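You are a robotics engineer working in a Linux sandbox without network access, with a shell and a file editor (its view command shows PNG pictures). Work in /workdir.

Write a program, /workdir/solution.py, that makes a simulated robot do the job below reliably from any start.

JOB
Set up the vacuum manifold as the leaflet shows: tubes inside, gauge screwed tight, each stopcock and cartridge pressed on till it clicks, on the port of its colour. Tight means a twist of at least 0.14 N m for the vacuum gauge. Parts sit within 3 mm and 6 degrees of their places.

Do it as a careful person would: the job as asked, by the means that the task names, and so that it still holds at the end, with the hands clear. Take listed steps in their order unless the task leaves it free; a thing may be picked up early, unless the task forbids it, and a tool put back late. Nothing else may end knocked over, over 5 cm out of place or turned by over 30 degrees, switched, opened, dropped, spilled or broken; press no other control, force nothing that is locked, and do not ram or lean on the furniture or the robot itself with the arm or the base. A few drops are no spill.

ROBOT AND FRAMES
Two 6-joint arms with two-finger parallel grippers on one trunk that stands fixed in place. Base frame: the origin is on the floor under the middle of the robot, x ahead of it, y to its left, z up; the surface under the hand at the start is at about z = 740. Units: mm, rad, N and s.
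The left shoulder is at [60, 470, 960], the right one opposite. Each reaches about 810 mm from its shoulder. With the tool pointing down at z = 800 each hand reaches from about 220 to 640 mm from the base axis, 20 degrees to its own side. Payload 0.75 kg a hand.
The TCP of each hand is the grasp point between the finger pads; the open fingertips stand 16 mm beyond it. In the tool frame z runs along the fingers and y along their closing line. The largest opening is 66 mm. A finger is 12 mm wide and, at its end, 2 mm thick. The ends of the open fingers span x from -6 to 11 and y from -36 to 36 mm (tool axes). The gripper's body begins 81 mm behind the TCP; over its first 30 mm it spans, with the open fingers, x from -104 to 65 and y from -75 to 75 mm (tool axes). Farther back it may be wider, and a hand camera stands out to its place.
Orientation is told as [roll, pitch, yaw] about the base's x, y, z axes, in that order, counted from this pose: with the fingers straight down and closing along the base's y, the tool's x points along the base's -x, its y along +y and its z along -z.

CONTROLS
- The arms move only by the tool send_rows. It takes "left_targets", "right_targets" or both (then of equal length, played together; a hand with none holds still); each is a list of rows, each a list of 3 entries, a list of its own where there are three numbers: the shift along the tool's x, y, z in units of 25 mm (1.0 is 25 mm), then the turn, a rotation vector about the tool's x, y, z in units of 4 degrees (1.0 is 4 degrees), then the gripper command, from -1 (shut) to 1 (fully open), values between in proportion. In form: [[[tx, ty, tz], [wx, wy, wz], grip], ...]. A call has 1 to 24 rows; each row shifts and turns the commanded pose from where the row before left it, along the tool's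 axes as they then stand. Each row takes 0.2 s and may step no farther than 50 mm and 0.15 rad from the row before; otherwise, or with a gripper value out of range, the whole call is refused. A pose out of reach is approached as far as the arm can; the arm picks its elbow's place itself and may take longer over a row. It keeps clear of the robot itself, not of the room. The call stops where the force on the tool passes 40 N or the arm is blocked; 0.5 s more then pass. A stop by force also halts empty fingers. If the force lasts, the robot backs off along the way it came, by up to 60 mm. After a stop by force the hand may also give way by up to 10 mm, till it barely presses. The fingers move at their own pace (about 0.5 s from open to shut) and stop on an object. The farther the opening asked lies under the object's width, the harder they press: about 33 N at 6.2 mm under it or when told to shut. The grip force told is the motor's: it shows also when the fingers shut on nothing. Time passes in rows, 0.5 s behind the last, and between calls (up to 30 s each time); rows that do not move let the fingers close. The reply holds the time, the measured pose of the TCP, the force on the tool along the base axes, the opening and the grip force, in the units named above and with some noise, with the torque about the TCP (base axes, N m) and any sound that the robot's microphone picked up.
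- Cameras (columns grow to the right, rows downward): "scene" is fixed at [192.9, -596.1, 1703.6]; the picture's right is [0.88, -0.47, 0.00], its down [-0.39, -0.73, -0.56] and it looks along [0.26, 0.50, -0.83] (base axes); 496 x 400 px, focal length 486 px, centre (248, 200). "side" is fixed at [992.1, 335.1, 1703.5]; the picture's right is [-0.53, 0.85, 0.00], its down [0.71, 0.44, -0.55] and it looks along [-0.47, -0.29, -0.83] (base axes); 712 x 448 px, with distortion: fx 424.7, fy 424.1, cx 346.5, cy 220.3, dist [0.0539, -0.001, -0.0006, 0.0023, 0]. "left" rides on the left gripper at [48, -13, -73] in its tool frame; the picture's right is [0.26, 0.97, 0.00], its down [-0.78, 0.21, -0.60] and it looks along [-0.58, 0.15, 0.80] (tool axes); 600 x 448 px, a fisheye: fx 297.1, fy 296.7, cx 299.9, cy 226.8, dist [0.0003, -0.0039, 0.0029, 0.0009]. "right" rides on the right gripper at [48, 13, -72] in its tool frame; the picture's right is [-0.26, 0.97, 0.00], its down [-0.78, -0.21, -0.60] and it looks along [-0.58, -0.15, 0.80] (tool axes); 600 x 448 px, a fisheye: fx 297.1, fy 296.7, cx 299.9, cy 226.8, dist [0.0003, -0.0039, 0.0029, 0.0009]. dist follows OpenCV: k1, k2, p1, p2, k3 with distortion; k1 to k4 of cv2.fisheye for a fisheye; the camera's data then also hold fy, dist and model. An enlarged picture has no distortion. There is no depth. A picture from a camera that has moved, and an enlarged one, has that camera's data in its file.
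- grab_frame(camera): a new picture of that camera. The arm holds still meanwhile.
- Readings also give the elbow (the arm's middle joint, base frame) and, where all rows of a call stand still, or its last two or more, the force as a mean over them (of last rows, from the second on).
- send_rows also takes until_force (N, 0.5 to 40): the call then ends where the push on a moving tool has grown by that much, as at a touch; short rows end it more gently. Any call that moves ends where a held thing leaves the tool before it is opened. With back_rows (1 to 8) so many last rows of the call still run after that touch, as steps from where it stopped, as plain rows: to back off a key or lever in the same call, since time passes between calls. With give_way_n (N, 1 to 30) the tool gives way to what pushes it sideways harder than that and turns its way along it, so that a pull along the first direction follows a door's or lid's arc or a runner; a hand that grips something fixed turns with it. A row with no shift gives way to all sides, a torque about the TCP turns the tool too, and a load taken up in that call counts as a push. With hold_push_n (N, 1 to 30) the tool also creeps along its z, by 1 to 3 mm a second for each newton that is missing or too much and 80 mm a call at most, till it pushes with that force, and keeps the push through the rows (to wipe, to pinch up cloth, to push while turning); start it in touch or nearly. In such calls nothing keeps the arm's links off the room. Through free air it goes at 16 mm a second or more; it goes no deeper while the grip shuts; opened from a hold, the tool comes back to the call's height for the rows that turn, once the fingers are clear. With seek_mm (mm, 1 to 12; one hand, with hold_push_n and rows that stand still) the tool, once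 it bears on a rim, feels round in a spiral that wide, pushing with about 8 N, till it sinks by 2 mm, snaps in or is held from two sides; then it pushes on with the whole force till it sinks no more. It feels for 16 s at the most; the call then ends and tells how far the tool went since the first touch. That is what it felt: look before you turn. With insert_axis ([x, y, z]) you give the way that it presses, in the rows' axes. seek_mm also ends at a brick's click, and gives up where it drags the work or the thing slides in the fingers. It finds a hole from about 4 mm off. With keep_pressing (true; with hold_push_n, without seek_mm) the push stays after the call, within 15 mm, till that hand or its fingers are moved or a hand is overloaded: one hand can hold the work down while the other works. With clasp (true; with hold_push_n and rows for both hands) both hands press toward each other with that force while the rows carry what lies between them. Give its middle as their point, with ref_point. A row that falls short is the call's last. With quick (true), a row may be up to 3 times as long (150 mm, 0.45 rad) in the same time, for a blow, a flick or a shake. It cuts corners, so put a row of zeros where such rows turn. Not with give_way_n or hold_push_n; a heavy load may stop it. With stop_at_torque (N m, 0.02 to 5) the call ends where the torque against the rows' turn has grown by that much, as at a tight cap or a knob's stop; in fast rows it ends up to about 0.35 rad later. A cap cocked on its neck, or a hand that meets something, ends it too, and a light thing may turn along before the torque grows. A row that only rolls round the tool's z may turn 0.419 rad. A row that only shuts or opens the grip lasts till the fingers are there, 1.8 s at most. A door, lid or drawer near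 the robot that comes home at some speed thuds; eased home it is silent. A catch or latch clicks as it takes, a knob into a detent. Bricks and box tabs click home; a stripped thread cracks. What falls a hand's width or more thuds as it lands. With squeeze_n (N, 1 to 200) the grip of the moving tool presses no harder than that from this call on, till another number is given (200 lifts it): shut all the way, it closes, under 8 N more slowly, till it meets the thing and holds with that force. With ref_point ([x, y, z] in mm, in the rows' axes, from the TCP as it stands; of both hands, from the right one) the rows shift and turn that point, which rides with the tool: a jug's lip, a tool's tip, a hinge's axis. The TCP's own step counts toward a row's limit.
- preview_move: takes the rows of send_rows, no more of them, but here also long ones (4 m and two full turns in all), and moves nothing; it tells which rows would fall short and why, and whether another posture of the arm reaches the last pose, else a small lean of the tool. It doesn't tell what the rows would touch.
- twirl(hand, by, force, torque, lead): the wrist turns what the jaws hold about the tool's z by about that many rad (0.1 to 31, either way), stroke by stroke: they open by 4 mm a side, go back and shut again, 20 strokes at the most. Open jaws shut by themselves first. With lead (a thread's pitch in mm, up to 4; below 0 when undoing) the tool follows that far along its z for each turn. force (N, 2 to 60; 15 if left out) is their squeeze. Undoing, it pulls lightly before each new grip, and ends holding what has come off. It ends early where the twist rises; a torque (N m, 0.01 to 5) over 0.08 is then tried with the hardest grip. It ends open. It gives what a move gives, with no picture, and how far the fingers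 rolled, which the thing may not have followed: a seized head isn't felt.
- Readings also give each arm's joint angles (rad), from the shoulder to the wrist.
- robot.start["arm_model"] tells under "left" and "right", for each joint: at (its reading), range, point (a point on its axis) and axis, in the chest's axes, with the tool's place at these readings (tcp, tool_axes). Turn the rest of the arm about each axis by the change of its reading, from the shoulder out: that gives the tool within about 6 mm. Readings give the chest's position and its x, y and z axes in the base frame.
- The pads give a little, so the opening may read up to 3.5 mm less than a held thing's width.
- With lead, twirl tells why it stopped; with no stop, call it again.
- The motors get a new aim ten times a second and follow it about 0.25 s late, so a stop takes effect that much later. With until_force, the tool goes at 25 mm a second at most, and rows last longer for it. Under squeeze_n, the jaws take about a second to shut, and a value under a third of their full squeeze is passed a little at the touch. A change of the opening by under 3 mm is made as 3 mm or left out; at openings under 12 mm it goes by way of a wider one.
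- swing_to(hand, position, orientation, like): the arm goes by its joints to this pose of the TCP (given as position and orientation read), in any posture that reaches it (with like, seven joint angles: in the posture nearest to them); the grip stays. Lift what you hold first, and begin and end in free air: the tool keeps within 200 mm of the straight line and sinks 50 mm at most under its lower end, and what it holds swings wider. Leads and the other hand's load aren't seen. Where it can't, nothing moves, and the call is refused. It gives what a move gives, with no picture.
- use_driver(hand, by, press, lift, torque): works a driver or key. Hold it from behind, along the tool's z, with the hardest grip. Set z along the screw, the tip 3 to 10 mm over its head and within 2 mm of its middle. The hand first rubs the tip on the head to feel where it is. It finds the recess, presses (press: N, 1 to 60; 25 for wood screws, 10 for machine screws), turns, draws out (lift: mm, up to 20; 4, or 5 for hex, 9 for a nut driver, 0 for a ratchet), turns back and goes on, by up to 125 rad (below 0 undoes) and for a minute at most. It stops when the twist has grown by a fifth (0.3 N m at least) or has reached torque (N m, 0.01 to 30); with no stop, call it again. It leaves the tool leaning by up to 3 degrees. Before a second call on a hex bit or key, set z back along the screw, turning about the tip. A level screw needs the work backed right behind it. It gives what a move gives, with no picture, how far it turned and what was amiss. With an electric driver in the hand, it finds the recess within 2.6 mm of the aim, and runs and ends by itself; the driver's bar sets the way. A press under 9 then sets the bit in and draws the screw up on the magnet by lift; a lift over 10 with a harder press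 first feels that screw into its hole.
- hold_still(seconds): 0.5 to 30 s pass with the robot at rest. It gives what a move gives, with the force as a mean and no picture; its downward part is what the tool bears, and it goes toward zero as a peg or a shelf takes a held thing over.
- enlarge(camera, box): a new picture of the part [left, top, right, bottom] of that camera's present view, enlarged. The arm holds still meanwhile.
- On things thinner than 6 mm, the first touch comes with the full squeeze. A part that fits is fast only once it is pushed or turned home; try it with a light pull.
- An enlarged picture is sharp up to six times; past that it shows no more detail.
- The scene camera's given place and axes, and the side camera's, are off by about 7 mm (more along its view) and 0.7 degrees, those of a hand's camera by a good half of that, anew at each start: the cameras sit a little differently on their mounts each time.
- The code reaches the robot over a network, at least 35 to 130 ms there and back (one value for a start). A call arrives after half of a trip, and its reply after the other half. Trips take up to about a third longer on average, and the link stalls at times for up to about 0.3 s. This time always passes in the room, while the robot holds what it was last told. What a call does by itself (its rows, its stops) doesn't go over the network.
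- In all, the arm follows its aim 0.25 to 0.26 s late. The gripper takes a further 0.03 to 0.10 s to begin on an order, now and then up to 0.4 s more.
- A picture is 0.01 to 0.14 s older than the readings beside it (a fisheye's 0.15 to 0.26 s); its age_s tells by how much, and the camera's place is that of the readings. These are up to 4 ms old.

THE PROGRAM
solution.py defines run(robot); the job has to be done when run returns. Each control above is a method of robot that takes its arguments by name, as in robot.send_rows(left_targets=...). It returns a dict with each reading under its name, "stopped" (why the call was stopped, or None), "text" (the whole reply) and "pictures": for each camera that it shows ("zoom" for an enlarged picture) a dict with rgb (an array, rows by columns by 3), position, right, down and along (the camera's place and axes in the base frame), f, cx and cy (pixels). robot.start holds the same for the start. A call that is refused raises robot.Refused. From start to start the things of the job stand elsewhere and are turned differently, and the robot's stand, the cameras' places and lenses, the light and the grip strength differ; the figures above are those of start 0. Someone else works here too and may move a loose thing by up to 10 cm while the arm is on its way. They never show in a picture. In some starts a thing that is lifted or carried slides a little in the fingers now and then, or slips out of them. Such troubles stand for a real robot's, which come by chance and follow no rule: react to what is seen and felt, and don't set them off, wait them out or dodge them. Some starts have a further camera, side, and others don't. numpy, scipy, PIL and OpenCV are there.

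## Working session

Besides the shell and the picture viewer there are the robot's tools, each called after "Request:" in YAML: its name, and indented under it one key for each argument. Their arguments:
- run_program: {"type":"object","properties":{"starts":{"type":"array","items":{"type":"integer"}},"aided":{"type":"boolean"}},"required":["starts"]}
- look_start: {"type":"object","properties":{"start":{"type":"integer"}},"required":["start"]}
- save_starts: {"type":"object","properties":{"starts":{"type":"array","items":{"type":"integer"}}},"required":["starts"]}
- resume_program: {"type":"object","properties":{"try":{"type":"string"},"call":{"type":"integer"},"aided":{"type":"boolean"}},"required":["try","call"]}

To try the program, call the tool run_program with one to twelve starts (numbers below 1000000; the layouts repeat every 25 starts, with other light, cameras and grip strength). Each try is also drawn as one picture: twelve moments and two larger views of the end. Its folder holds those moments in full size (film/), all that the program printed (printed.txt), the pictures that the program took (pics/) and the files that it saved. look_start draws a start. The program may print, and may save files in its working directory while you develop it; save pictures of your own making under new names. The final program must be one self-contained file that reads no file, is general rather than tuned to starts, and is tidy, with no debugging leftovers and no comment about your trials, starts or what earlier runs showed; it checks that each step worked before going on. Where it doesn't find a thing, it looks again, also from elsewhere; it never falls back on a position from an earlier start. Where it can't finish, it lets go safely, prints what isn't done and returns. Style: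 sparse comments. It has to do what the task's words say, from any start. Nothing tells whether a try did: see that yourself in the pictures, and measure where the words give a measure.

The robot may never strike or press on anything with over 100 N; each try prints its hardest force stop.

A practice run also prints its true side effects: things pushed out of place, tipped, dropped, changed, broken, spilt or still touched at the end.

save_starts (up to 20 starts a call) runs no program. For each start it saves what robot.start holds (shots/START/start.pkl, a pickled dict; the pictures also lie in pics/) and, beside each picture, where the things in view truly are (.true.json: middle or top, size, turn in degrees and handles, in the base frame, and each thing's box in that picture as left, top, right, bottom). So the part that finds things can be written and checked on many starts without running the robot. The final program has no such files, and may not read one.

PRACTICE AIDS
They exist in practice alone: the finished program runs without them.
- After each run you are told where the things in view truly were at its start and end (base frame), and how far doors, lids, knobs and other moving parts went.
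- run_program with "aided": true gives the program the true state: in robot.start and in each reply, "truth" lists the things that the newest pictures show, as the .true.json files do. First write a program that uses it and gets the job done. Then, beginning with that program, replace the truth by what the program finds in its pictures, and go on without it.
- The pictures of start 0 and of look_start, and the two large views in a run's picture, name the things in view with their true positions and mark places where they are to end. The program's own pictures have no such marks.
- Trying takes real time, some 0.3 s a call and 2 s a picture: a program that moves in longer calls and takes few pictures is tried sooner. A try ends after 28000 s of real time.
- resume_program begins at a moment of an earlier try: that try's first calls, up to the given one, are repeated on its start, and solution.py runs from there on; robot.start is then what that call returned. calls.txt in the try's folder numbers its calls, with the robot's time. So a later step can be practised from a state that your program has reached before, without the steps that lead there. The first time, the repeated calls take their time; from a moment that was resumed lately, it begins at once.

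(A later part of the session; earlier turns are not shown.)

Request:
run_program:
  starts: [63,64,65,66,67,68,69,70,71,72,73,74]
  aided: true

```text
start 63: the program ran to its end; ended at 1297 s after 633 calls; force stops 0; side effects: none; picture: runs/053_start63/film.png
truly, at the start (base frame, mm): manifold tank middle [481.0, 58.0, 793.0], turned -75.0 degrees; tube carrier middle [466.0, 351.0, 786.0], turned -80.0 degrees; manifold lid middle [635.0, 360.0, 763.0], turned -90.0 degrees; collection tube middle [659.0, -156.0, 787.0], turned -91.0 degrees; collection tube middle [658.0, -196.0, 787.0], turned -91.0 degrees; collection tube middle [657.0, -236.0, 787.0], turned -91.0 degrees; collection tube middle [657.0, -276.0, 787.0], turned -91.0 degrees; collection tube middle [656.0, -316.0, 787.0], turned -91.0 degrees; red stopcock middle [364.0, -304.0, 764.0], turned -89.0 degrees; red cartridge middle [581.0, -280.0, 782.0], turned -86.0 degrees; yellow stopcock middle [365.0, -384.0, 764.0], turned -89.0 degrees; yellow cartridge middle [572.0, -160.0, 782.0], turned -86.0 degrees; green stopcock middle [362.0, -224.0, 764.0], turned -89.0 degrees; green cartridge middle [584.0, -320.0, 782.0], turned -86.0 degrees; blue stopcock middle [363.0, -264.0, 764.0], turned -89.0 degrees; blue cartridge middle [578.0, -240.0, 782.0], turned -86.0 degrees
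truly, at the end (base frame, mm): manifold tank middle [323.0, 23.0, 793.0], turned -74.0 degrees; tube carrier middle [322.0, 23.0, 794.0], turned -75.0 degrees; manifold lid middle [324.0, 22.0, 855.0], turned -74.0 degrees; collection tube middle [282.0, 116.0, 794.0], turned -15.0 degrees; red stopcock middle [283.0, 113.0, 887.0], turned -74.0 degrees; red cartridge middle [283.0, 115.0, 933.0], turned -113.0 degrees; yellow stopcock middle [292.0, 79.0, 887.0], turned -76.0 degrees; yellow cartridge middle [292.0, 81.0, 933.0], turned -104.0 degrees; green stopcock middle [302.0, 46.0, 887.0], turned -74.0 degrees; green cartridge middle [302.0, 47.0, 933.0], turned -11.0 degrees; blue stopcock middle [311.0, 12.0, 887.0], turned -75.0 degrees; blue cartridge middle [311.0, 14.0, 933.0], turned -64.0 degrees; purple stopcock middle [321.0, -22.0, 887.0], turned -75.0 degrees; purple cartridge middle [321.0, -20.0, 933.0], turned -45.0 degrees; vacuum gauge middle [336.0, -78.0, 891.0], turned 113.0 degrees; valve holder middle [363.0, -335.0, 748.0], turned -89.0 degrees
JUDGE OK worst 2.0 mm 2 deg yaws [0.0, -2.0, 0.0, -1.0, -1.0] calls 633

start 64: the program ran to its end; ended at 1261 s after 600 calls; force stops 0; side effects: none; picture: runs/053_start64/film.png
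truly, at the start (base frame, mm): manifold tank middle [498.0, 0.0, 793.0], turned -87.0 degrees; tube carrier middle [403.0, 314.0, 786.0], turned -114.0 degrees; manifold lid middle [628.0, 343.0, 763.0], turned -89.0 degrees; collection tube middle [656.0, -163.0, 787.0], turned -97.0 degrees; collection tube middle [652.0, -203.0, 787.0], turned -97.0 degrees; collection tube middle [647.0, -243.0, 787.0], turned -97.0 degrees; collection tube middle [643.0, -283.0, 787.0], turned -97.0 degrees; collection tube middle [638.0, -322.0, 787.0], turned -97.0 degrees; red stopcock middle [356.0, -253.0, 764.0], turned -68.0 degrees; red cartridge middle [558.0, -309.0, 782.0], turned -97.0 degrees; yellow stopcock middle [386.0, -327.0, 764.0], turned -68.0 degrees; yellow cartridge middle [572.0, -190.0, 782.0], turned -97.0 degrees; green stopcock middle [326.0, -179.0, 764.0], turned -68.0 degrees; green cartridge middle [553.0, -349.0, 782.0], turned -97.0 degrees; blue stopcock middle [341.0, -216.0, 764.0], turned -68.0 degrees; blue cartridge middle [563.0, -270.0, 782.0], turned -97.0 degrees
truly, at the end (base frame, mm): manifold tank middle [312.0, 8.0, 793.0], turned -80.0 degrees; tube carrier middle [312.0, 8.0, 794.0], turned -81.0 degrees; manifold lid middle [312.0, 9.0, 855.0], turned -80.0 degrees; collection tube middle [287.0, 70.0, 794.0], turned -3.0 degrees; collection tube middle [280.0, 104.0, 794.0], turned -2.0 degrees; red stopcock middle [281.0, 103.0, 887.0], turned -81.0 degrees; red cartridge middle [280.0, 105.0, 933.0], turned -111.0 degrees; yellow stopcock middle [286.0, 69.0, 887.0], turned -82.0 degrees; yellow cartridge middle [286.0, 70.0, 933.0], turned -96.0 degrees; green stopcock middle [292.0, 34.0, 887.0], turned -80.0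 degrees; green cartridge middle [292.0, 36.0, 933.0], turned -71.0 degrees; blue stopcock middle [298.0, -1.0, 887.0], turned -80.0 degrees; blue cartridge middle [298.0, 1.0, 933.0], turned -70.0 degrees; purple stopcock middle [304.0, -35.0, 887.0], turned -81.0 degrees; purple cartridge middle [304.0, -33.0, 933.0], turned -60.0 degrees; vacuum gauge middle [314.0, -92.0, 891.0], turned 121.0 degrees
JUDGE OK worst 1.7 mm 2 deg yaws [-1.0, -2.0, 0.0, 0.0, -1.0] calls 600

start 65: the program ran to its end; ended at 299 s after 165 calls; force stops 0; side effects: none; picture: runs/053_start65/film.png
truly, at the start (base frame, mm): manifold tank middle [531.0, 49.0, 793.0], turned -108.0 degrees; tube carrier middle [455.0, 362.0, 786.0], turned -69.0 degrees; manifold lid middle [628.0, 361.0, 763.0], turned -93.0 degrees; collection tube middle [694.0, -260.0, 787.0], turned -106.0 degrees; collection tube middle [683.0, -298.0, 787.0], turned -106.0 degrees; collection tube middle [672.0, -337.0, 787.0], turned -106.0 degrees; collection tube middle [661.0, -375.0, 787.0], turned -106.0 degrees; collection tube middle [651.0, -414.0, 787.0], turned -106.0 degrees; red stopcock middle [382.0, -181.0, 764.0], turned -93.0 degrees; red cartridge middle [543.0, -385.0, 782.0], turned -91.0 degrees; yellow stopcock middle [379.0, -261.0, 764.0], turned -93.0 degrees; yellow cartridge middle [545.0, -265.0, 782.0], turned -91.0 degrees; green stopcock middle [386.0, -101.0, 764.0], turned -93.0 degrees; green cartridge middle [543.0, -425.0, 782.0], turned -91.0 degrees; blue stopcock middle [384.0, -141.0, 764.0], turned -93.0 degrees; blue cartridge middle [544.0, -345.0, 782.0], turned -91.0 degrees
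truly, at the end (base frame, mm): manifold tank middle [398.0, 101.0, 793.0], turned -81.0 degrees; tube carrier middle [395.0, 100.0, 794.0], turned -81.0 degrees; manifold lid middle [628.0, 361.0, 763.0], turned -93.0 degrees; collection tube middle [693.0, -260.0, 787.0], turned -106.0 degrees; collection tube middle [682.0, -298.0, 787.0], turned -106.0 degrees; collection tube middle [671.0, -337.0, 787.0], turned -106.0 degrees; collection tube middle [660.0, -375.0, 787.0], turned -106.0 degrees; collection tube middle [649.0, -413.0, 787.0], turned -106.0 degrees; red stopcock middle [382.0, -181.0, 764.0], turned -93.0 degrees; red cartridge middle [543.0, -385.0, 782.0], turned -91.0 degrees; yellow stopcock middle [379.0, -261.0, 764.0], turned -93.0 degrees; yellow cartridge middle [545.0, -265.0, 782.0], turned -91.0 degrees; green stopcock middle [386.0, -101.0, 764.0], turned -93.0 degrees; green cartridge middle [543.0, -425.0, 782.0], turned -91.0 degrees; blue stopcock middle [384.0, -141.0, 764.0], turned -93.0 degrees; blue cartridge middle [544.0, -345.0, 782.0], turned -91.0 degrees
Trying again: the right hand cannot reach [359. 189. 941.]
Trying again: the right hand cannot reach [359. 189. 941.]
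Trying again: the right hand cannot reach [359. 189. 941.]
Trying again: the right hand cannot reach [359. 189. 941.]
AT put_tube:0 141        ~^^^^^^^^^^
  File "/workdir/core.py", line 965, in travel
    raise Failed(f'the {arm.side} hand cannot reach {goal[:3, 3].round()}')
core.Failed: the right hand cannot reach [359. 189. 941.]

JUDGE ('BAD', 17, ['manifold lid', 'vacuum gauge', 'red stopcock', 'red cartridge', 'yellow stopcock']) worst 626.9 mm 12 deg yaws [-12.0, -12.0, -12.0, -12.0] calls 165

start 66: the program ran to its end; ended at 1393 s after 682 calls; force stops 0; side effects: none; picture: runs/053_start66/film.png
truly, at the start (base frame, mm): manifold tank middle [499.0, 64.0, 793.0], turned -113.0 degrees; tube carrier middle [445.0, 381.0, 786.0], turned -81.0 degrees; manifold lid middle [622.0, 374.0, 763.0], turned -89.0 degrees; collection tube middle [649.0, -135.0, 787.0], turned -91.0 degrees; collection tube middle [649.0, -175.0, 787.0], turned -91.0 degrees; collection tube middle [648.0, -215.0, 787.0], turned -91.0 degrees; collection tube middle [648.0, -255.0, 787.0], turned -91.0 degrees; collection tube middle [647.0, -295.0, 787.0], turned -91.0 degrees; red stopcock middle [412.0, -272.0, 764.0], turned -99.0 degrees; red cartridge middle [582.0, -385.0, 782.0], turned -90.0 degrees; yellow stopcock middle [400.0, -351.0, 764.0], turned -99.0 degrees; yellow cartridge middle [582.0, -265.0, 782.0], turned -90.0 degrees; green stopcock middle [424.0, -193.0, 764.0], turned -99.0 degrees; green cartridge middle [581.0, -425.0, 782.0], turned -90.0 degrees; blue stopcock middle [418.0, -232.0, 764.0], turned -99.0 degrees; blue cartridge middle [582.0, -345.0, 782.0], turned -90.0 degrees
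truly, at the end (base frame, mm): manifold tank middle [303.0, 8.0, 793.0], turned -90.0 degrees; tube carrier middle [302.0, 8.0, 794.0], turned -90.0 degrees; manifold lid middle [304.0, 7.0, 855.0], turned -90.0 degrees; collection tube middle [287.0, 74.0, 794.0], turned -26.0 degrees; collection tube middle [287.0, 109.0, 794.0], turned -14.0 degrees; red stopcock middle [289.0, 106.0, 887.0], turned -90.0 degrees; red cartridge middle [288.0, 108.0, 933.0], turned -110.0 degrees; yellow stopcock middle [289.0, 71.0, 887.0], turned -92.0 degrees; yellow cartridge middle [289.0, 73.0, 933.0], turned 8.0 degrees; green stopcock middle [289.0, 36.0, 887.0], turned -90.0 degrees; green cartridge middle [289.0, 37.0, 933.0], turned 11.0 degrees; blue stopcock middle [289.0, 1.0, 887.0], turned -90.0 degrees; blue cartridge middle [289.0, 2.0, 933.0], turned -70.0 degrees; purple stopcock middle [289.0, -34.0, 887.0], turned -91.0 degrees; purple cartridge middle [290.0, -33.0, 933.0], turned -51.0 degrees; vacuum gauge middle [288.0, -93.0, 891.0], turned -27.0 degrees
Trying again: the gauge has slipped out of the fingers
JUDGE ('BAD', 1, ['2 tubes seen']) worst 2.3 mm 3 deg yaws [0.0, -2.0, 0.0, 0.0, -1.0] calls 682

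start 67: the program ran to its end; ended at 1185 s after 579 calls; force stops 0; side effects: none; picture: runs/053_start67/film.png
truly, at the start (base frame, mm): manifold tank middle [464.0, 48.0, 793.0], turned -64.0 degrees; tube carrier middle [460.0, 379.0, 786.0], turned -74.0 degrees; manifold lid middle [626.0, 366.0, 763.0], turned -87.0 degrees; collection tube middle [656.0, -113.0, 787.0], turned -89.0 degrees; collection tube middle [657.0, -153.0, 787.0], turned -89.0 degrees; collection tube middle [658.0, -193.0, 787.0], turned -89.0 degrees; collection tube middle [658.0, -232.0, 787.0], turned -89.0 degrees; collection tube middle [659.0, -272.0, 787.0], turned -89.0 degrees; red stopcock middle [351.0, -227.0, 764.0], turned -67.0 degrees; red cartridge middle [579.0, -302.0, 782.0], turned -77.0 degrees; yellow stopcock middle [382.0, -301.0, 764.0], turned -67.0 degrees; yellow cartridge middle [551.0, -185.0, 782.0], turned -77.0 degrees; green stopcock middle [320.0, -153.0, 764.0], turned -67.0 degrees; green cartridge middle [588.0, -341.0, 782.0], turned -77.0 degrees; blue stopcock middle [336.0, -190.0, 764.0], turned -67.0 degrees; blue cartridge middle [570.0, -263.0, 782.0], turned -77.0 degrees
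truly, at the end (base frame, mm): manifold tank middle [350.0, 28.0, 793.0], turned -61.0 degrees; tube carrier middle [351.0, 28.0, 794.0], turned -61.0 degrees; manifold lid middle [352.0, 28.0, 855.0], turned -61.0 degrees; collection tube middle [358.0, -13.0, 794.0], turned 22.0 degrees; collection tube middle [341.0, 17.0, 794.0], turned -89.0 degrees; collection tube middle [307.0, 77.0, 794.0], turned -80.0 degrees; collection tube middle [289.0, 108.0, 794.0], turned -45.0 degrees; red stopcock middle [291.0, 106.0, 887.0], turned -61.0 degrees; red cartridge middle [290.0, 108.0, 933.0], turned -112.0 degrees; yellow stopcock middle [308.0, 76.0, 887.0], turned -63.0 degrees; yellow cartridge middle [307.0, 77.0, 933.0], turned 19.0 degrees; green stopcock middle [325.0, 45.0, 887.0], turned -62.0 degrees; green cartridge middle [324.0, 47.0, 933.0], turned 1.0 degrees; blue stopcock middle [342.0, 15.0, 887.0], turned -61.0 degrees; blue cartridge middle [342.0, 15.0, 933.0], turned -60.0 degrees; purple stopcock middle [359.0, -16.0, 887.0], turned -62.0 degrees
JUDGE OK worst 3.1 mm 3 deg yaws [0.0, -2.0, -1.0, 0.0, -1.0] calls 579

start 68: the program ran to its end; ended at 1210 s after 589 calls; force stops 0; side effects: none; picture: runs/053_start68/film.png
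truly, at the start (base frame, mm): manifold tank middle [510.0, 26.0, 793.0], turned -84.0 degrees; tube carrier middle [454.0, 321.0, 786.0], turned -70.0 degrees; manifold lid middle [635.0, 360.0, 763.0], turned -90.0 degrees; collection tube middle [662.0, -242.0, 787.0], turned -69.0 degrees; collection tube middle [676.0, -280.0, 787.0], turned -69.0 degrees; collection tube middle [690.0, -317.0, 787.0], turned -69.0 degrees; collection tube middle [704.0, -355.0, 787.0], turned -69.0 degrees; collection tube middle [718.0, -392.0, 787.0], turned -69.0 degrees; red stopcock middle [375.0, -286.0, 764.0], turned -61.0 degrees; red cartridge middle [551.0, -291.0, 782.0], turned -91.0 degrees; yellow stopcock middle [414.0, -356.0, 764.0], turned -61.0 degrees; yellow cartridge middle [554.0, -171.0, 782.0], turned -91.0 degrees; green stopcock middle [337.0, -215.0, 764.0], turned -61.0 degrees; green cartridge middle [550.0, -331.0, 782.0], turned -91.0 degrees; blue stopcock middle [356.0, -251.0, 764.0], turned -61.0 degrees; blue cartridge middle [552.0, -251.0, 782.0], turned -91.0 degrees
truly, at the end (base frame, mm): manifold tank middle [328.0, 13.0, 793.0], turned -79.0 degrees; tube carrier middle [329.0, 12.0, 794.0], turned -79.0 degrees; manifold lid middle [328.0, 12.0, 855.0], turned -79.0 degrees; collection tube middle [295.0, 108.0, 794.0], turned 23.0 degrees; red stopcock middle [294.0, 105.0, 887.0], turned -80.0 degrees; red cartridge middle [294.0, 107.0, 933.0], turned -109.0 degrees; yellow stopcock middle [301.0, 71.0, 887.0], turned -81.0 degrees; yellow cartridge middle [301.0, 73.0, 933.0], turned -109.0 degrees; green stopcock middle [308.0, 37.0, 887.0], turned -80.0 degrees; green cartridge middle [307.0, 38.0, 933.0], turned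 -79.0 degrees; blue stopcock middle [314.0, 2.0, 887.0], turned -80.0 degrees; blue cartridge middle [314.0, 4.0, 933.0], turned -80.0 degrees; purple stopcock middle [321.0, -32.0, 887.0], turned -80.0 degrees; purple cartridge middle [321.0, -30.0, 933.0], turned -40.0 degrees; vacuum gauge middle [332.0, -89.0, 891.0], turned 132.0 degrees; valve holder middle [388.0, -313.0, 748.0], turned -62.0 degrees
JUDGE OK worst 2.2 mm 2 deg yaws [-1.0, -2.0, -1.0, -1.0, -1.0] calls 589

start 69: the program ran to its end; ended at 1349 s after 675 calls; force stops 0; side effects: none; picture: runs/053_start69/film.png
truly, at the start (base frame, mm): manifold tank middle [519.0, 52.0, 793.0], turned -106.0 degrees; tube carrier middle [443.0, 358.0, 786.0], turned -96.0 degrees; manifold lid middle [628.0, 363.0, 763.0], turned -88.0 degrees; collection tube middle [652.0, -153.0, 787.0], turned -96.0 degrees; collection tube middle [648.0, -192.0, 787.0], turned -96.0 degrees; collection tube middle [643.0, -232.0, 787.0], turned -96.0 degrees; collection tube middle [639.0, -272.0, 787.0], turned -96.0 degrees; collection tube middle [635.0, -312.0, 787.0], turned -96.0 degrees; red stopcock middle [464.0, -241.0, 764.0], turned -87.0 degrees; red cartridge middle [543.0, -324.0, 782.0], turned -91.0 degrees; yellow stopcock middle [468.0, -321.0, 764.0], turned -87.0 degrees; yellow cartridge middle [544.0, -204.0, 782.0], turned -91.0 degrees; green stopcock middle [460.0, -161.0, 764.0], turned -87.0 degrees; green cartridge middle [542.0, -364.0, 782.0], turned -91.0 degrees; blue stopcock middle [462.0, -201.0, 764.0], turned -87.0 degrees; blue cartridge middle [543.0, -284.0, 782.0], turned -91.0 degrees
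truly, at the end (base frame, mm): manifold tank middle [311.0, 6.0, 793.0], turned -91.0 degrees; tube carrier middle [310.0, 8.0, 794.0], turned -91.0 degrees; manifold lid middle [310.0, 6.0, 855.0], turned -91.0 degrees; collection tube middle [296.0, 72.0, 794.0], turned -21.0 degrees; collection tube middle [297.0, 109.0, 794.0], turned -16.0 degrees; red cartridge middle [296.0, 106.0, 933.0], turned -111.0 degrees; yellow stopcock middle [296.0, 70.0, 887.0], turned -92.0 degrees; yellow cartridge middle [296.0, 71.0, 933.0], turned -100.0 degrees; green stopcock middle [295.0, 35.0, 887.0], turned -92.0 degrees; green cartridge middle [296.0, 36.0, 933.0], turned 0.0 degrees; blue stopcock middle [295.0, 0.0, 887.0], turned -92.0 degrees; blue cartridge middle [295.0, 1.0, 933.0], turned -81.0 degrees; purple stopcock middle [295.0, -35.0, 887.0], turned -92.0 degrees; purple cartridge middle [295.0, -34.0, 933.0], turned -81.0 degrees; vacuum gauge middle [294.0, -94.0, 891.0], turned 106.0 degrees; valve holder middle [459.0, -272.0, 748.0], turned -87.0 degrees
JUDGE OK worst 2.9 mm 1 deg yaws [-1.0, -1.0, -1.0, -1.0, -1.0] calls 675

start 70: the program ran to its end; ended at 1252 s after 602 calls; force stops 0; side effects: none; picture: runs/053_start70/film.png
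truly, at the start (base frame, mm): manifold tank middle [525.0, 44.0, 793.0], turned -80.0 degrees; tube carrier middle [457.0, 372.0, 786.0], turned -106.0 degrees; manifold lid middle [635.0, 360.0, 763.0], turned -90.0 degrees; collection tube middle [677.0, -227.0, 787.0], turned -95.0 degrees; collection tube middle [674.0, -267.0, 787.0], turned -95.0 degrees; collection tube middle [671.0, -307.0, 787.0], turned -95.0 degrees; collection tube middle [668.0, -347.0, 787.0], turned -95.0 degrees; collection tube middle [665.0, -387.0, 787.0], turned -95.0 degrees; red stopcock middle [376.0, -268.0, 764.0], turned -85.0 degrees; red cartridge middle [556.0, -347.0, 782.0], turned -101.0 degrees; yellow stopcock middle [383.0, -347.0, 764.0], turned -85.0 degrees; yellow cartridge middle [578.0, -229.0, 782.0], turned -101.0 degrees; green stopcock middle [370.0, -188.0, 764.0], turned -85.0 degrees; green cartridge middle [548.0, -387.0, 782.0], turned -101.0 degrees; blue stopcock middle [373.0, -228.0, 764.0], turned -85.0 degrees; blue cartridge middle [563.0, -308.0, 782.0], turned -101.0 degrees
truly, at the end (base frame, mm): manifold tank middle [314.0, 24.0, 793.0], turned -80.0 degrees; tube carrier middle [314.0, 23.0, 794.0], turned -80.0 degrees; manifold lid middle [313.0, 24.0, 855.0], turned -80.0 degrees; collection tube middle [281.0, 119.0, 794.0], turned -20.0 degrees; red stopcock middle [281.0, 118.0, 887.0], turned -80.0 degrees; red cartridge middle [280.0, 120.0, 933.0], turned -110.0 degrees; yellow stopcock middle [287.0, 84.0, 887.0], turned -81.0 degrees; yellow cartridge middle [287.0, 85.0, 933.0], turned -99.0 degrees; green stopcock middle [293.0, 49.0, 887.0], turned -80.0 degrees; green cartridge middle [292.0, 51.0, 933.0],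 turned -79.0 degrees; blue stopcock middle [299.0, 15.0, 887.0], turned -81.0 degrees; blue cartridge middle [299.0, 17.0, 933.0], turned -92.0 degrees; purple stopcock middle [306.0, -20.0, 887.0], turned -81.0 degrees; purple cartridge middle [305.0, -18.0, 933.0], turned -80.0 degrees; vacuum gauge middle [316.0, -77.0, 891.0], turned 106.0 degrees; valve holder middle [375.0, -299.0, 748.0], turned -85.0 degrees
JUDGE OK worst 2.1 mm 2 deg yaws [0.0, -1.0, 0.0, -1.0, -1.0] calls 602

start 71: the program ran to its end; ended at 1398 s after 700 calls; force stops 0; side effects: sp lid is still touched; sp cart yellow is still touched; picture: runs/053_start71/film.png
truly, at the start (base frame, mm): manifold tank middle [478.0, 69.0, 793.0], turned -75.0 degrees; tube carrier middle [443.0, 374.0, 786.0], turned -88.0 degrees; manifold lid middle [629.0, 363.0, 763.0], turned -88.0 degrees; collection tube middle [693.0, -248.0, 787.0], turned -108.0 degrees; collection tube middle [680.0, -286.0, 787.0], turned -108.0 degrees; collection tube middle [668.0, -324.0, 787.0], turned -108.0 degrees; collection tube middle [655.0, -362.0, 787.0], turned -108.0 degrees; collection tube middle [642.0, -400.0, 787.0], turned -108.0 degrees; red stopcock middle [400.0, -282.0, 764.0], turned -104.0 degrees; red cartridge middle [569.0, -275.0, 782.0], turned -92.0 degrees; yellow stopcock middle [381.0, -360.0, 764.0], turned -104.0 degrees; yellow cartridge middle [574.0, -155.0, 782.0], turned -92.0 degrees; green stopcock middle [418.0, -204.0, 764.0], turned -104.0 degrees; green cartridge middle [568.0, -315.0, 782.0], turned -92.0 degrees; blue stopcock middle [409.0, -243.0, 764.0], turned -104.0 degrees; blue cartridge middle [571.0, -235.0, 782.0], turned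 -92.0 degrees
truly, at the end (base frame, mm): manifold tank middle [330.0, 21.0, 793.0], turned -75.0 degrees; tube carrier middle [329.0, 20.0, 794.0], turned -76.0 degrees; manifold lid middle [246.0, 0.0, 866.0], turned -52.0 degrees; collection tube middle [325.0, -22.0, 794.0], turned -17.0 degrees; collection tube middle [317.0, 11.0, 794.0], turned -96.0 degrees; collection tube middle [307.0, 46.0, 794.0], turned -16.0 degrees; collection tube middle [299.0, 80.0, 794.0], turned -1.0 degrees; collection tube middle [290.0, 114.0, 794.0], turned -36.0 degrees; red stopcock middle [171.0, 68.0, 892.0], turned -52.0 degrees; red cartridge middle [165.0, 68.0, 939.0], turned -94.0 degrees; yellow stopcock middle [193.0, 40.0, 894.0], turned -52.0 degrees; yellow cartridge middle [149.0, -33.0, 1077.0], turned -116.0 degrees; green stopcock middle [214.0, 13.0, 895.0], turned -52.0 degrees; green cartridge middle [567.0, -315.0, 782.0], turned -92.0 degrees; blue stopcock middle [235.0, -15.0, 897.0], turned -52.0 degrees; blue cartridge middle [570.0, -235.0, 782.0], turned -92.0 degrees
Trying again: the lid is not seen well
Trying again: the right hand cannot reach [196.  45. 995.]
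Trying again: the lid is not seen past the cartridge
Trying again: the lid is not seen past the cartridge
AT put_cartridge:1 689 depth + 25, depth + 5])
  File "/workdir/core.py", line 1308, in present
    raise Failed(f'the {thing.name} is not seen past the {arm.held.name}')
core.Failed: the lid is not seen past the cartridge

JUDGE ('BAD', 12, ['manifold lid', 'vacuum gauge unseen', 'red stopcock', 'red cartridge', 'yellow stopcock']) worst 469.6 mm 23 deg yaws [23.0, 23.0, 23.0, 23.0] calls 700

start 72: the program ran to its end; ended at 1252 s after 594 calls; force stops 0; side effects: none; picture: runs/053_start72/film.png
truly, at the start (base frame, mm): manifold tank middle [528.0, 58.0, 793.0], turned -74.0 degrees; tube carrier middle [436.0, 342.0, 786.0], turned -96.0 degrees; manifold lid middle [642.0, 392.0, 763.0], turned -87.0 degrees; collection tube middle [663.0, -259.0, 787.0], turned -92.0 degrees; collection tube middle [662.0, -299.0, 787.0], turned -92.0 degrees; collection tube middle [661.0, -339.0, 787.0], turned -92.0 degrees; collection tube middle [659.0, -379.0, 787.0], turned -92.0 degrees; collection tube middle [658.0, -419.0, 787.0], turned -92.0 degrees; red stopcock middle [410.0, -273.0, 764.0], turned -108.0 degrees; red cartridge middle [568.0, -325.0, 782.0], turned -98.0 degrees; yellow stopcock middle [385.0, -349.0, 764.0], turned -108.0 degrees; yellow cartridge middle [584.0, -206.0, 782.0], turned -98.0 degrees; green stopcock middle [434.0, -197.0, 764.0], turned -108.0 degrees; green cartridge middle [562.0, -365.0, 782.0], turned -98.0 degrees; blue stopcock middle [422.0, -235.0, 764.0], turned -108.0 degrees; blue cartridge middle [573.0, -286.0, 782.0], turned -98.0 degrees
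truly, at the end (base frame, mm): manifold tank middle [336.0, 20.0, 793.0], turned -75.0 degrees; tube carrier middle [336.0, 20.0, 794.0], turned -75.0 degrees; manifold lid middle [335.0, 19.0, 855.0], turned -75.0 degrees; collection tube middle [295.0, 113.0, 794.0], turned -15.0 degrees; red stopcock middle [295.0, 110.0, 887.0], turned -75.0 degrees; red cartridge middle [295.0, 111.0, 933.0], turned -115.0 degrees; yellow stopcock middle [304.0, 76.0, 887.0], turned -75.0 degrees; yellow cartridge middle [304.0, 78.0, 933.0], turned -104.0 degrees; green stopcock middle [313.0, 42.0, 887.0], turned -75.0 degrees; green cartridge middle [313.0, 44.0, 933.0], turned -45.0 degrees; blue stopcock middle [322.0, 9.0, 887.0], turned -75.0 degrees; blue cartridge middle [322.0, 10.0, 933.0], turned -76.0 degrees; purple stopcock middle [331.0, -25.0, 887.0], turned -75.0 degrees; purple cartridge middle [331.0, -23.0, 933.0], turned -54.0 degrees; vacuum gauge middle [347.0, -82.0, 891.0], turned 82.0 degrees; valve holder middle [400.0, -302.0, 748.0], turned -108.0 degrees
JUDGE OK worst 1.9 mm 1 deg yaws [0.0, 0.0, 0.0, 0.0, 0.0] calls 594

start 73: the program ran to its end; ended at 1235 s after 586 calls; force stops 0; side effects: none; picture: runs/053_start73/film.png
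truly, at the start (base frame, mm): manifold tank middle [478.0, 72.0, 793.0], turned -69.0 degrees; tube carrier middle [443.0, 359.0, 786.0], turned -94.0 degrees; manifold lid middle [627.0, 375.0, 763.0], turned -92.0 degrees; collection tube middle [662.0, -246.0, 787.0], turned -67.0 degrees; collection tube middle [677.0, -283.0, 787.0], turned -67.0 degrees; collection tube middle [693.0, -320.0, 787.0], turned -67.0 degrees; collection tube middle [708.0, -357.0, 787.0], turned -67.0 degrees; collection tube middle [724.0, -394.0, 787.0], turned -67.0 degrees; red stopcock middle [383.0, -283.0, 764.0], turned -116.0 degrees; red cartridge middle [583.0, -297.0, 782.0], turned -86.0 degrees; yellow stopcock middle [348.0, -355.0, 764.0], turned -116.0 degrees; yellow cartridge middle [573.0, -178.0, 782.0], turned -86.0 degrees; green stopcock middle [418.0, -211.0, 764.0], turned -116.0 degrees; green cartridge middle [586.0, -337.0, 782.0], turned -86.0 degrees; blue stopcock middle [401.0, -247.0, 764.0], turned -116.0 degrees; blue cartridge middle [579.0, -257.0, 782.0], turned -86.0 degrees
truly, at the end (base frame, mm): manifold tank middle [356.0, 32.0, 793.0], turned -60.0 degrees; tube carrier middle [357.0, 31.0, 794.0], turned -60.0 degrees; manifold lid middle [357.0, 32.0, 855.0], turned -61.0 degrees; collection tube middle [363.0, -11.0, 794.0], turned 45.0 degrees; collection tube middle [347.0, 20.0, 794.0], turned -50.0 degrees; collection tube middle [312.0, 80.0, 794.0], turned -48.0 degrees; collection tube middle [295.0, 111.0, 794.0], turned 40.0 degrees; red stopcock middle [296.0, 110.0, 887.0], turned -60.0 degrees; red cartridge middle [295.0, 111.0, 933.0], turned -111.0 degrees; yellow stopcock middle [313.0, 79.0, 887.0], turned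 -60.0 degrees; yellow cartridge middle [313.0, 81.0, 933.0], turned -86.0 degrees; green stopcock middle [330.0, 49.0, 887.0], turned -60.0 degrees; green cartridge middle [329.0, 50.0, 933.0], turned 0.0 degrees; blue stopcock middle [347.0, 18.0, 887.0], turned -61.0 degrees; blue cartridge middle [346.0, 20.0, 933.0], turned -50.0 degrees; purple stopcock middle [364.0, -12.0, 887.0], turned -61.0 degrees
JUDGE ('BAD', 2, ['vacuum gauge unseen', 'purple cartridge unseen']) worst 2.5 mm 2 deg yaws [0.0, 0.0, 0.0, -1.0, -1.0] calls 586

start 74: the program ran to its end; ended at 1606 s after 785 calls; force stops 2, the hardest at 40 N; side effects: sp cart red is still touched; sp cart yellow is still touched; picture: runs/053_start74/film.png
truly, at the start (base frame, mm): manifold tank middle [509.0, 47.0, 793.0], turned -93.0 degrees; tube carrier middle [428.0, 326.0, 786.0], turned -102.0 degrees; manifold lid middle [622.0, 361.0, 763.0], turned -92.0 degrees; collection tube middle [737.0, -236.0, 787.0], turned -124.0 degrees; collection tube middle [715.0, -269.0, 787.0], turned -124.0 degrees; collection tube middle [693.0, -303.0, 787.0], turned -124.0 degrees; collection tube middle [671.0, -336.0, 787.0], turned -124.0 degrees; collection tube middle [648.0, -369.0, 787.0], turned -124.0 degrees; red stopcock middle [380.0, -207.0, 764.0], turned -66.0 degrees; red cartridge middle [561.0, -336.0, 782.0], turned -93.0 degrees; yellow stopcock middle [413.0, -280.0, 764.0], turned -66.0 degrees; yellow cartridge middle [568.0, -216.0, 782.0], turned -93.0 degrees; green stopcock middle [348.0, -134.0, 764.0], turned -66.0 degrees; green cartridge middle [559.0, -376.0, 782.0], turned -93.0 degrees; blue stopcock middle [364.0, -170.0, 764.0],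 turned -66.0 degrees; blue cartridge middle [564.0, -296.0, 782.0], turned -93.0 degrees
truly, at the end (base frame, mm): manifold tank middle [371.0, 26.0, 793.0], turned -61.0 degrees; tube carrier middle [371.0, 25.0, 794.0], turned -61.0 degrees; manifold lid middle [365.0, 38.0, 862.0], turned -62.0 degrees; collection tube middle [309.0, 106.0, 794.0], turned -60.0 degrees; red stopcock middle [306.0, 116.0, 900.0], turned -63.0 degrees; red cartridge middle [302.0, 112.0, 947.0], turned -102.0 degrees; yellow stopcock middle [333.0, 6.0, 978.0], turned -174.0 degrees; yellow cartridge middle [321.0, 49.0, 994.0], turned 162.0 degrees; green stopcock middle [339.0, 55.0, 896.0], turned -63.0 degrees; green cartridge middle [557.0, -376.0, 782.0], turned -94.0 degrees; blue stopcock middle [355.0, 24.0, 894.0], turned -63.0 degrees; blue cartridge middle [562.0, -296.0, 782.0], turned -94.0 degrees; purple stopcock middle [372.0, -7.0, 892.0], turned -63.0 degrees; purple cartridge middle [565.0, -256.0, 782.0], turned -94.0 degrees; vacuum gauge middle [400.0, -58.0, 893.0], turned 110.0 degrees; valve holder middle [390.0, -236.0, 748.0], turned -65.0 degrees
Trying again: a cartridge does not click in
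Trying again: stopped in row 15 (right hand): the force on the tool passed its limit at 40 N (the readings are from after the stop); the commanded pose is now the measured one
Trying again: stopped in row 14 (right hand): the force on the tool passed its limit at 40 N (the readings are from after the stop); the commanded pose is now the measured one
Trying again: the right hand cannot reach [325. 105. 997.]
AT put_cartridge:1 774        ~^^^^^^^^^^
  File "/workdir/core.py", line 965, in travel
    raise Failed(f'the {arm.side} hand cannot reach {goal[:3, 3].round()}')
core.Failed: the right hand cannot reach [325. 105. 997.]

JUDGE ('BAD', 13, ['1 tubes seen', 'manifold lid', 'vacuum gauge', 'red stopcock', 'red cartridge']) worst 495.8 mm 113 deg yaws [-2.0, -113.0, -2.0, -2.0, -2.0] calls 785
```

```bash
cd /workdir; ls; cat lg.sh; ./lg.sh 053_start74 170 | tail -70
```

```text
__pycache__
ba.py
build.sh
core.py
dev.py
kin.py
lg.sh
models.py
mont.py
pics
plot.py
runs
shots
solution.py
src
start0
t.py
t2.py
tmp
vis.py
#!/bin/bash
# usage: lg.sh [run prefix] [width]
d=$(ls -d /workdir/runs/${1:-}* | tail -1)
sed 's/ bias.*//; s/array//g; s/  */ /g; s/\[ /[/g; s/ \]/]/g' $d/log.txt | cut -c1-${2:-200}
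[755] slide right [324.5 104.5 977.4] miss [0.6 -1.1 13.6] 1.3 deg gap 8.4 str 595 q5 1.37
[756] slide right [324.5 104.5 977.4] miss [0.5 -0.3 13.7] 1.3 deg gap 8.4 str 595 q5 1.38
[757] slide right [324.5 104.5 977.4] miss [1. 1.3 13.4] 1.6 deg gap 8.4 str 595 q5 1.38
[758] slide right [324.5 104.5 977.4] miss [1.3 -0. 13.5] 1.5 deg gap 8.4 str 595 q5 1.37
[759] slide right [324.5 104.5 977.4] miss [0.8 -0.5 13.2] 1.4 deg gap 8.4 str 595 q5 1.37
[760] slide right [324.5 104.5 977.4] miss [0.9 -0.6 13.1] 1.4 deg gap 8.4 str 595 q5 1.36
[761] lower to 5.0 push 0 got [0.3 -3.5 23.7] [-1.5 -1.3 -0.4] F [13.8 18.1 20.7] gap 8.4
[762] >> send_rows stopped in row 14 (right hand): the force on the tool passed its limit at 40 N (the readings are from after the stop); the commanded pose is now the me
[762] RETRY Stopped('stopped in row 14 (right hand): the force on the tool passed its limit at 40 N (the readings are from after the stop); the commanded pose is now the 
[762] checkpoint retry762
[763] slide left [335.9 428.1 995.5] miss [0.1 0. 0.] 0.1 deg gap 65.5 str 362 q5 1.30
[764] slide right [325.6 97.7 1011.4] miss [-2.7 2.2 -20.3] 1.6 deg gap 8.4 str 592 q5 1.34
[768] TRUTH [('manifold tank', [371.0, 26.0, 793.0], 0, -61.0), ('red cartridge', [305.0, 115.0, 946.0], 3, -93.0), ('yellow cartridge', [334.0, 61.0, 994.0], 68, 155.0),
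[768] RETRY Failed('the right hand cannot reach [325. 105. 997.]')
[768] checkpoint retry768
[769] slide left [336.1 428.1 995.9] miss [0.1 0.2 0.2] 0.0 deg gap 65.5 str 362 q5 1.30
[770] slide right [318.3 92.9 1011.2] miss [-2.2 1.3 -20.7] 2.0 deg gap 8.4 str 590 q5 1.36
[774] TRUTH [('manifold tank', [371.0, 26.0, 793.0], 0, -61.0), ('red cartridge', [302.0, 112.0, 946.0], 10, -97.0), ('yellow cartridge', [327.0, 55.0, 994.0], 70, 159.0)
[774] Traceback (most recent call last):
 File "/workdir/dev.py", line 118, in steps
 log('=====',n); p=n.split(':'); job.attempt(getattr(job,p[0]),*map(int,p[1:])); checkpoint(job,n.replace(':',''))
 ~~~~~~~~~~~^^^^^^^^^^^^^^^^^^^^^^^^^^^^^^^^^^^
 File "/workdir/core.py", line 1919, in attempt
 return step(*arguments)
 File "/workdir/core.py", line 1884, in put_cartridge
 self.put_part(self.room.cartridges, CARTRIDGE, i, PORT_TOP + STOPCOCK.length - 2 * SOCKET)
 ~~~~~~~~~~~~~^^^^^^^^^^^^^^^^^^^^^^^^^^^^^^^^^^^^^^^^^^^^^^^^^^^^^^^^^^^^^^^^^^^^^^^^^^^^^
 File "/workdir/core.py", line 1870, in put_part
 goal, short = self.insert(arm, lid, seat, SOCKET)
 ~~~~~~~~~~~^^^^^^^^^^^^^^^^^^^^^^^^
 File "/workdir/core.py", line 1324, in insert
 goal = self.present(arm, thing, seat, [depth + 25, depth + 5])
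 File "/workdir/core.py", line 1299, in present
 self.travel(arm, over)
 ~~~~~~~~~~~^^^^^^^^^^^
 File "/workdir/dev.py", line 32, in g
 t=time.process_time(); r=f(s,*a,**k); after(s,r,time.process_time()-t,*a,**k); return r
 ~^^^^^^^^^^
 File "/workdir/core.py", line 965, in travel
 raise Failed(f'the {arm.side} hand cannot reach {goal[:3, 3].round()}')
core.Failed: the right hand cannot reach [325. 105. 997.]

[774] RETRY Failed('the right hand cannot reach [325. 105. 997.]')
[774] checkpoint retry774
[775] slide left [336.3 428.3 996.2] miss [-0.6 0.2 0.2] 0.2 deg gap 65.5 str 363 q5 1.30
[776] slide right [311.5 87.2 1010.7] miss [-1.5 0.7 -21.6] 1.8 deg gap 8.4 str 589 q5 1.38
[780] TRUTH [('manifold tank', [371.0, 26.0, 793.0], 0, -61.0), ('red cartridge', [300.0, 109.0, 946.0], 16, -102.0), ('yellow cartridge', [321.0, 49.0, 993.0], 71, 162.0
[781] travel left [329.9 422.9 989.9] miss [1.3 0.5 0.9] 0.3 deg gap 65.5 str 356 q5 1.29
[781] calib left [0.9 -0.1 0.8 0.8 1. -0.2] [0.8 0.1 -1.5] [-0.2 0.5 -0.5]
[781] calib right [-0.7 0.9 -0.9 2.4 -0.5 -0.9] [0.8 -1.9 -3.5] [-0.8 -0.1 -2.6]
[781] thing tank [374.5 41.4 740. -61.2 740.]
[781] thing tube carrier [374.5 41.4 748. -61.2 748.]
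[781] thing lid [374.2 41.8 834.4 -61.4 832.]
[781] thing stopcock rack [385.5 -202.1 739.6 -65.3 740.]
[781] thing cartridge rack [570.1 -292.8 739.2 -92.9 740.]
[781] thing tube rack [699.2 -302.4 738.3 -123. 740.]
[785] judge tube carrier [0.9 -0.5 0.] 0
[785] judge manifold lid [-13.4 0.6 6.5] 3
[785] judge vacuum gauge [-12.5 -0.4 2.] 3
[785] judge red stopcock [-12.2 1.8 12.5] 3
[785] judge red cartridge [-8.7 -3.7 13.5] 11
[785] judge yellow stopcock [62.1 -27.9 90.5] 113.0
[785] judge yellow cartridge [20.6 -17.6 60.5] 71
[785] judge green stopcock [-12.9 1.1 8.5] 3
[785] judge green cartridge [471.8 -17.2 -151.5] 0
[785] judge blue stopcock [-13. 0. 6.5] 3
[785] judge blue cartridge [369.2 25.9 -151.5] 0
[785] judge purple stopcock [-12.7 -0.1 4.5] 3
[785] judge purple cartridge [300.7 48. -151.5] 0
[785] judge collection tube[309.0, 106.0, 794.0] [-0. -0.4 -0.5] 0
```

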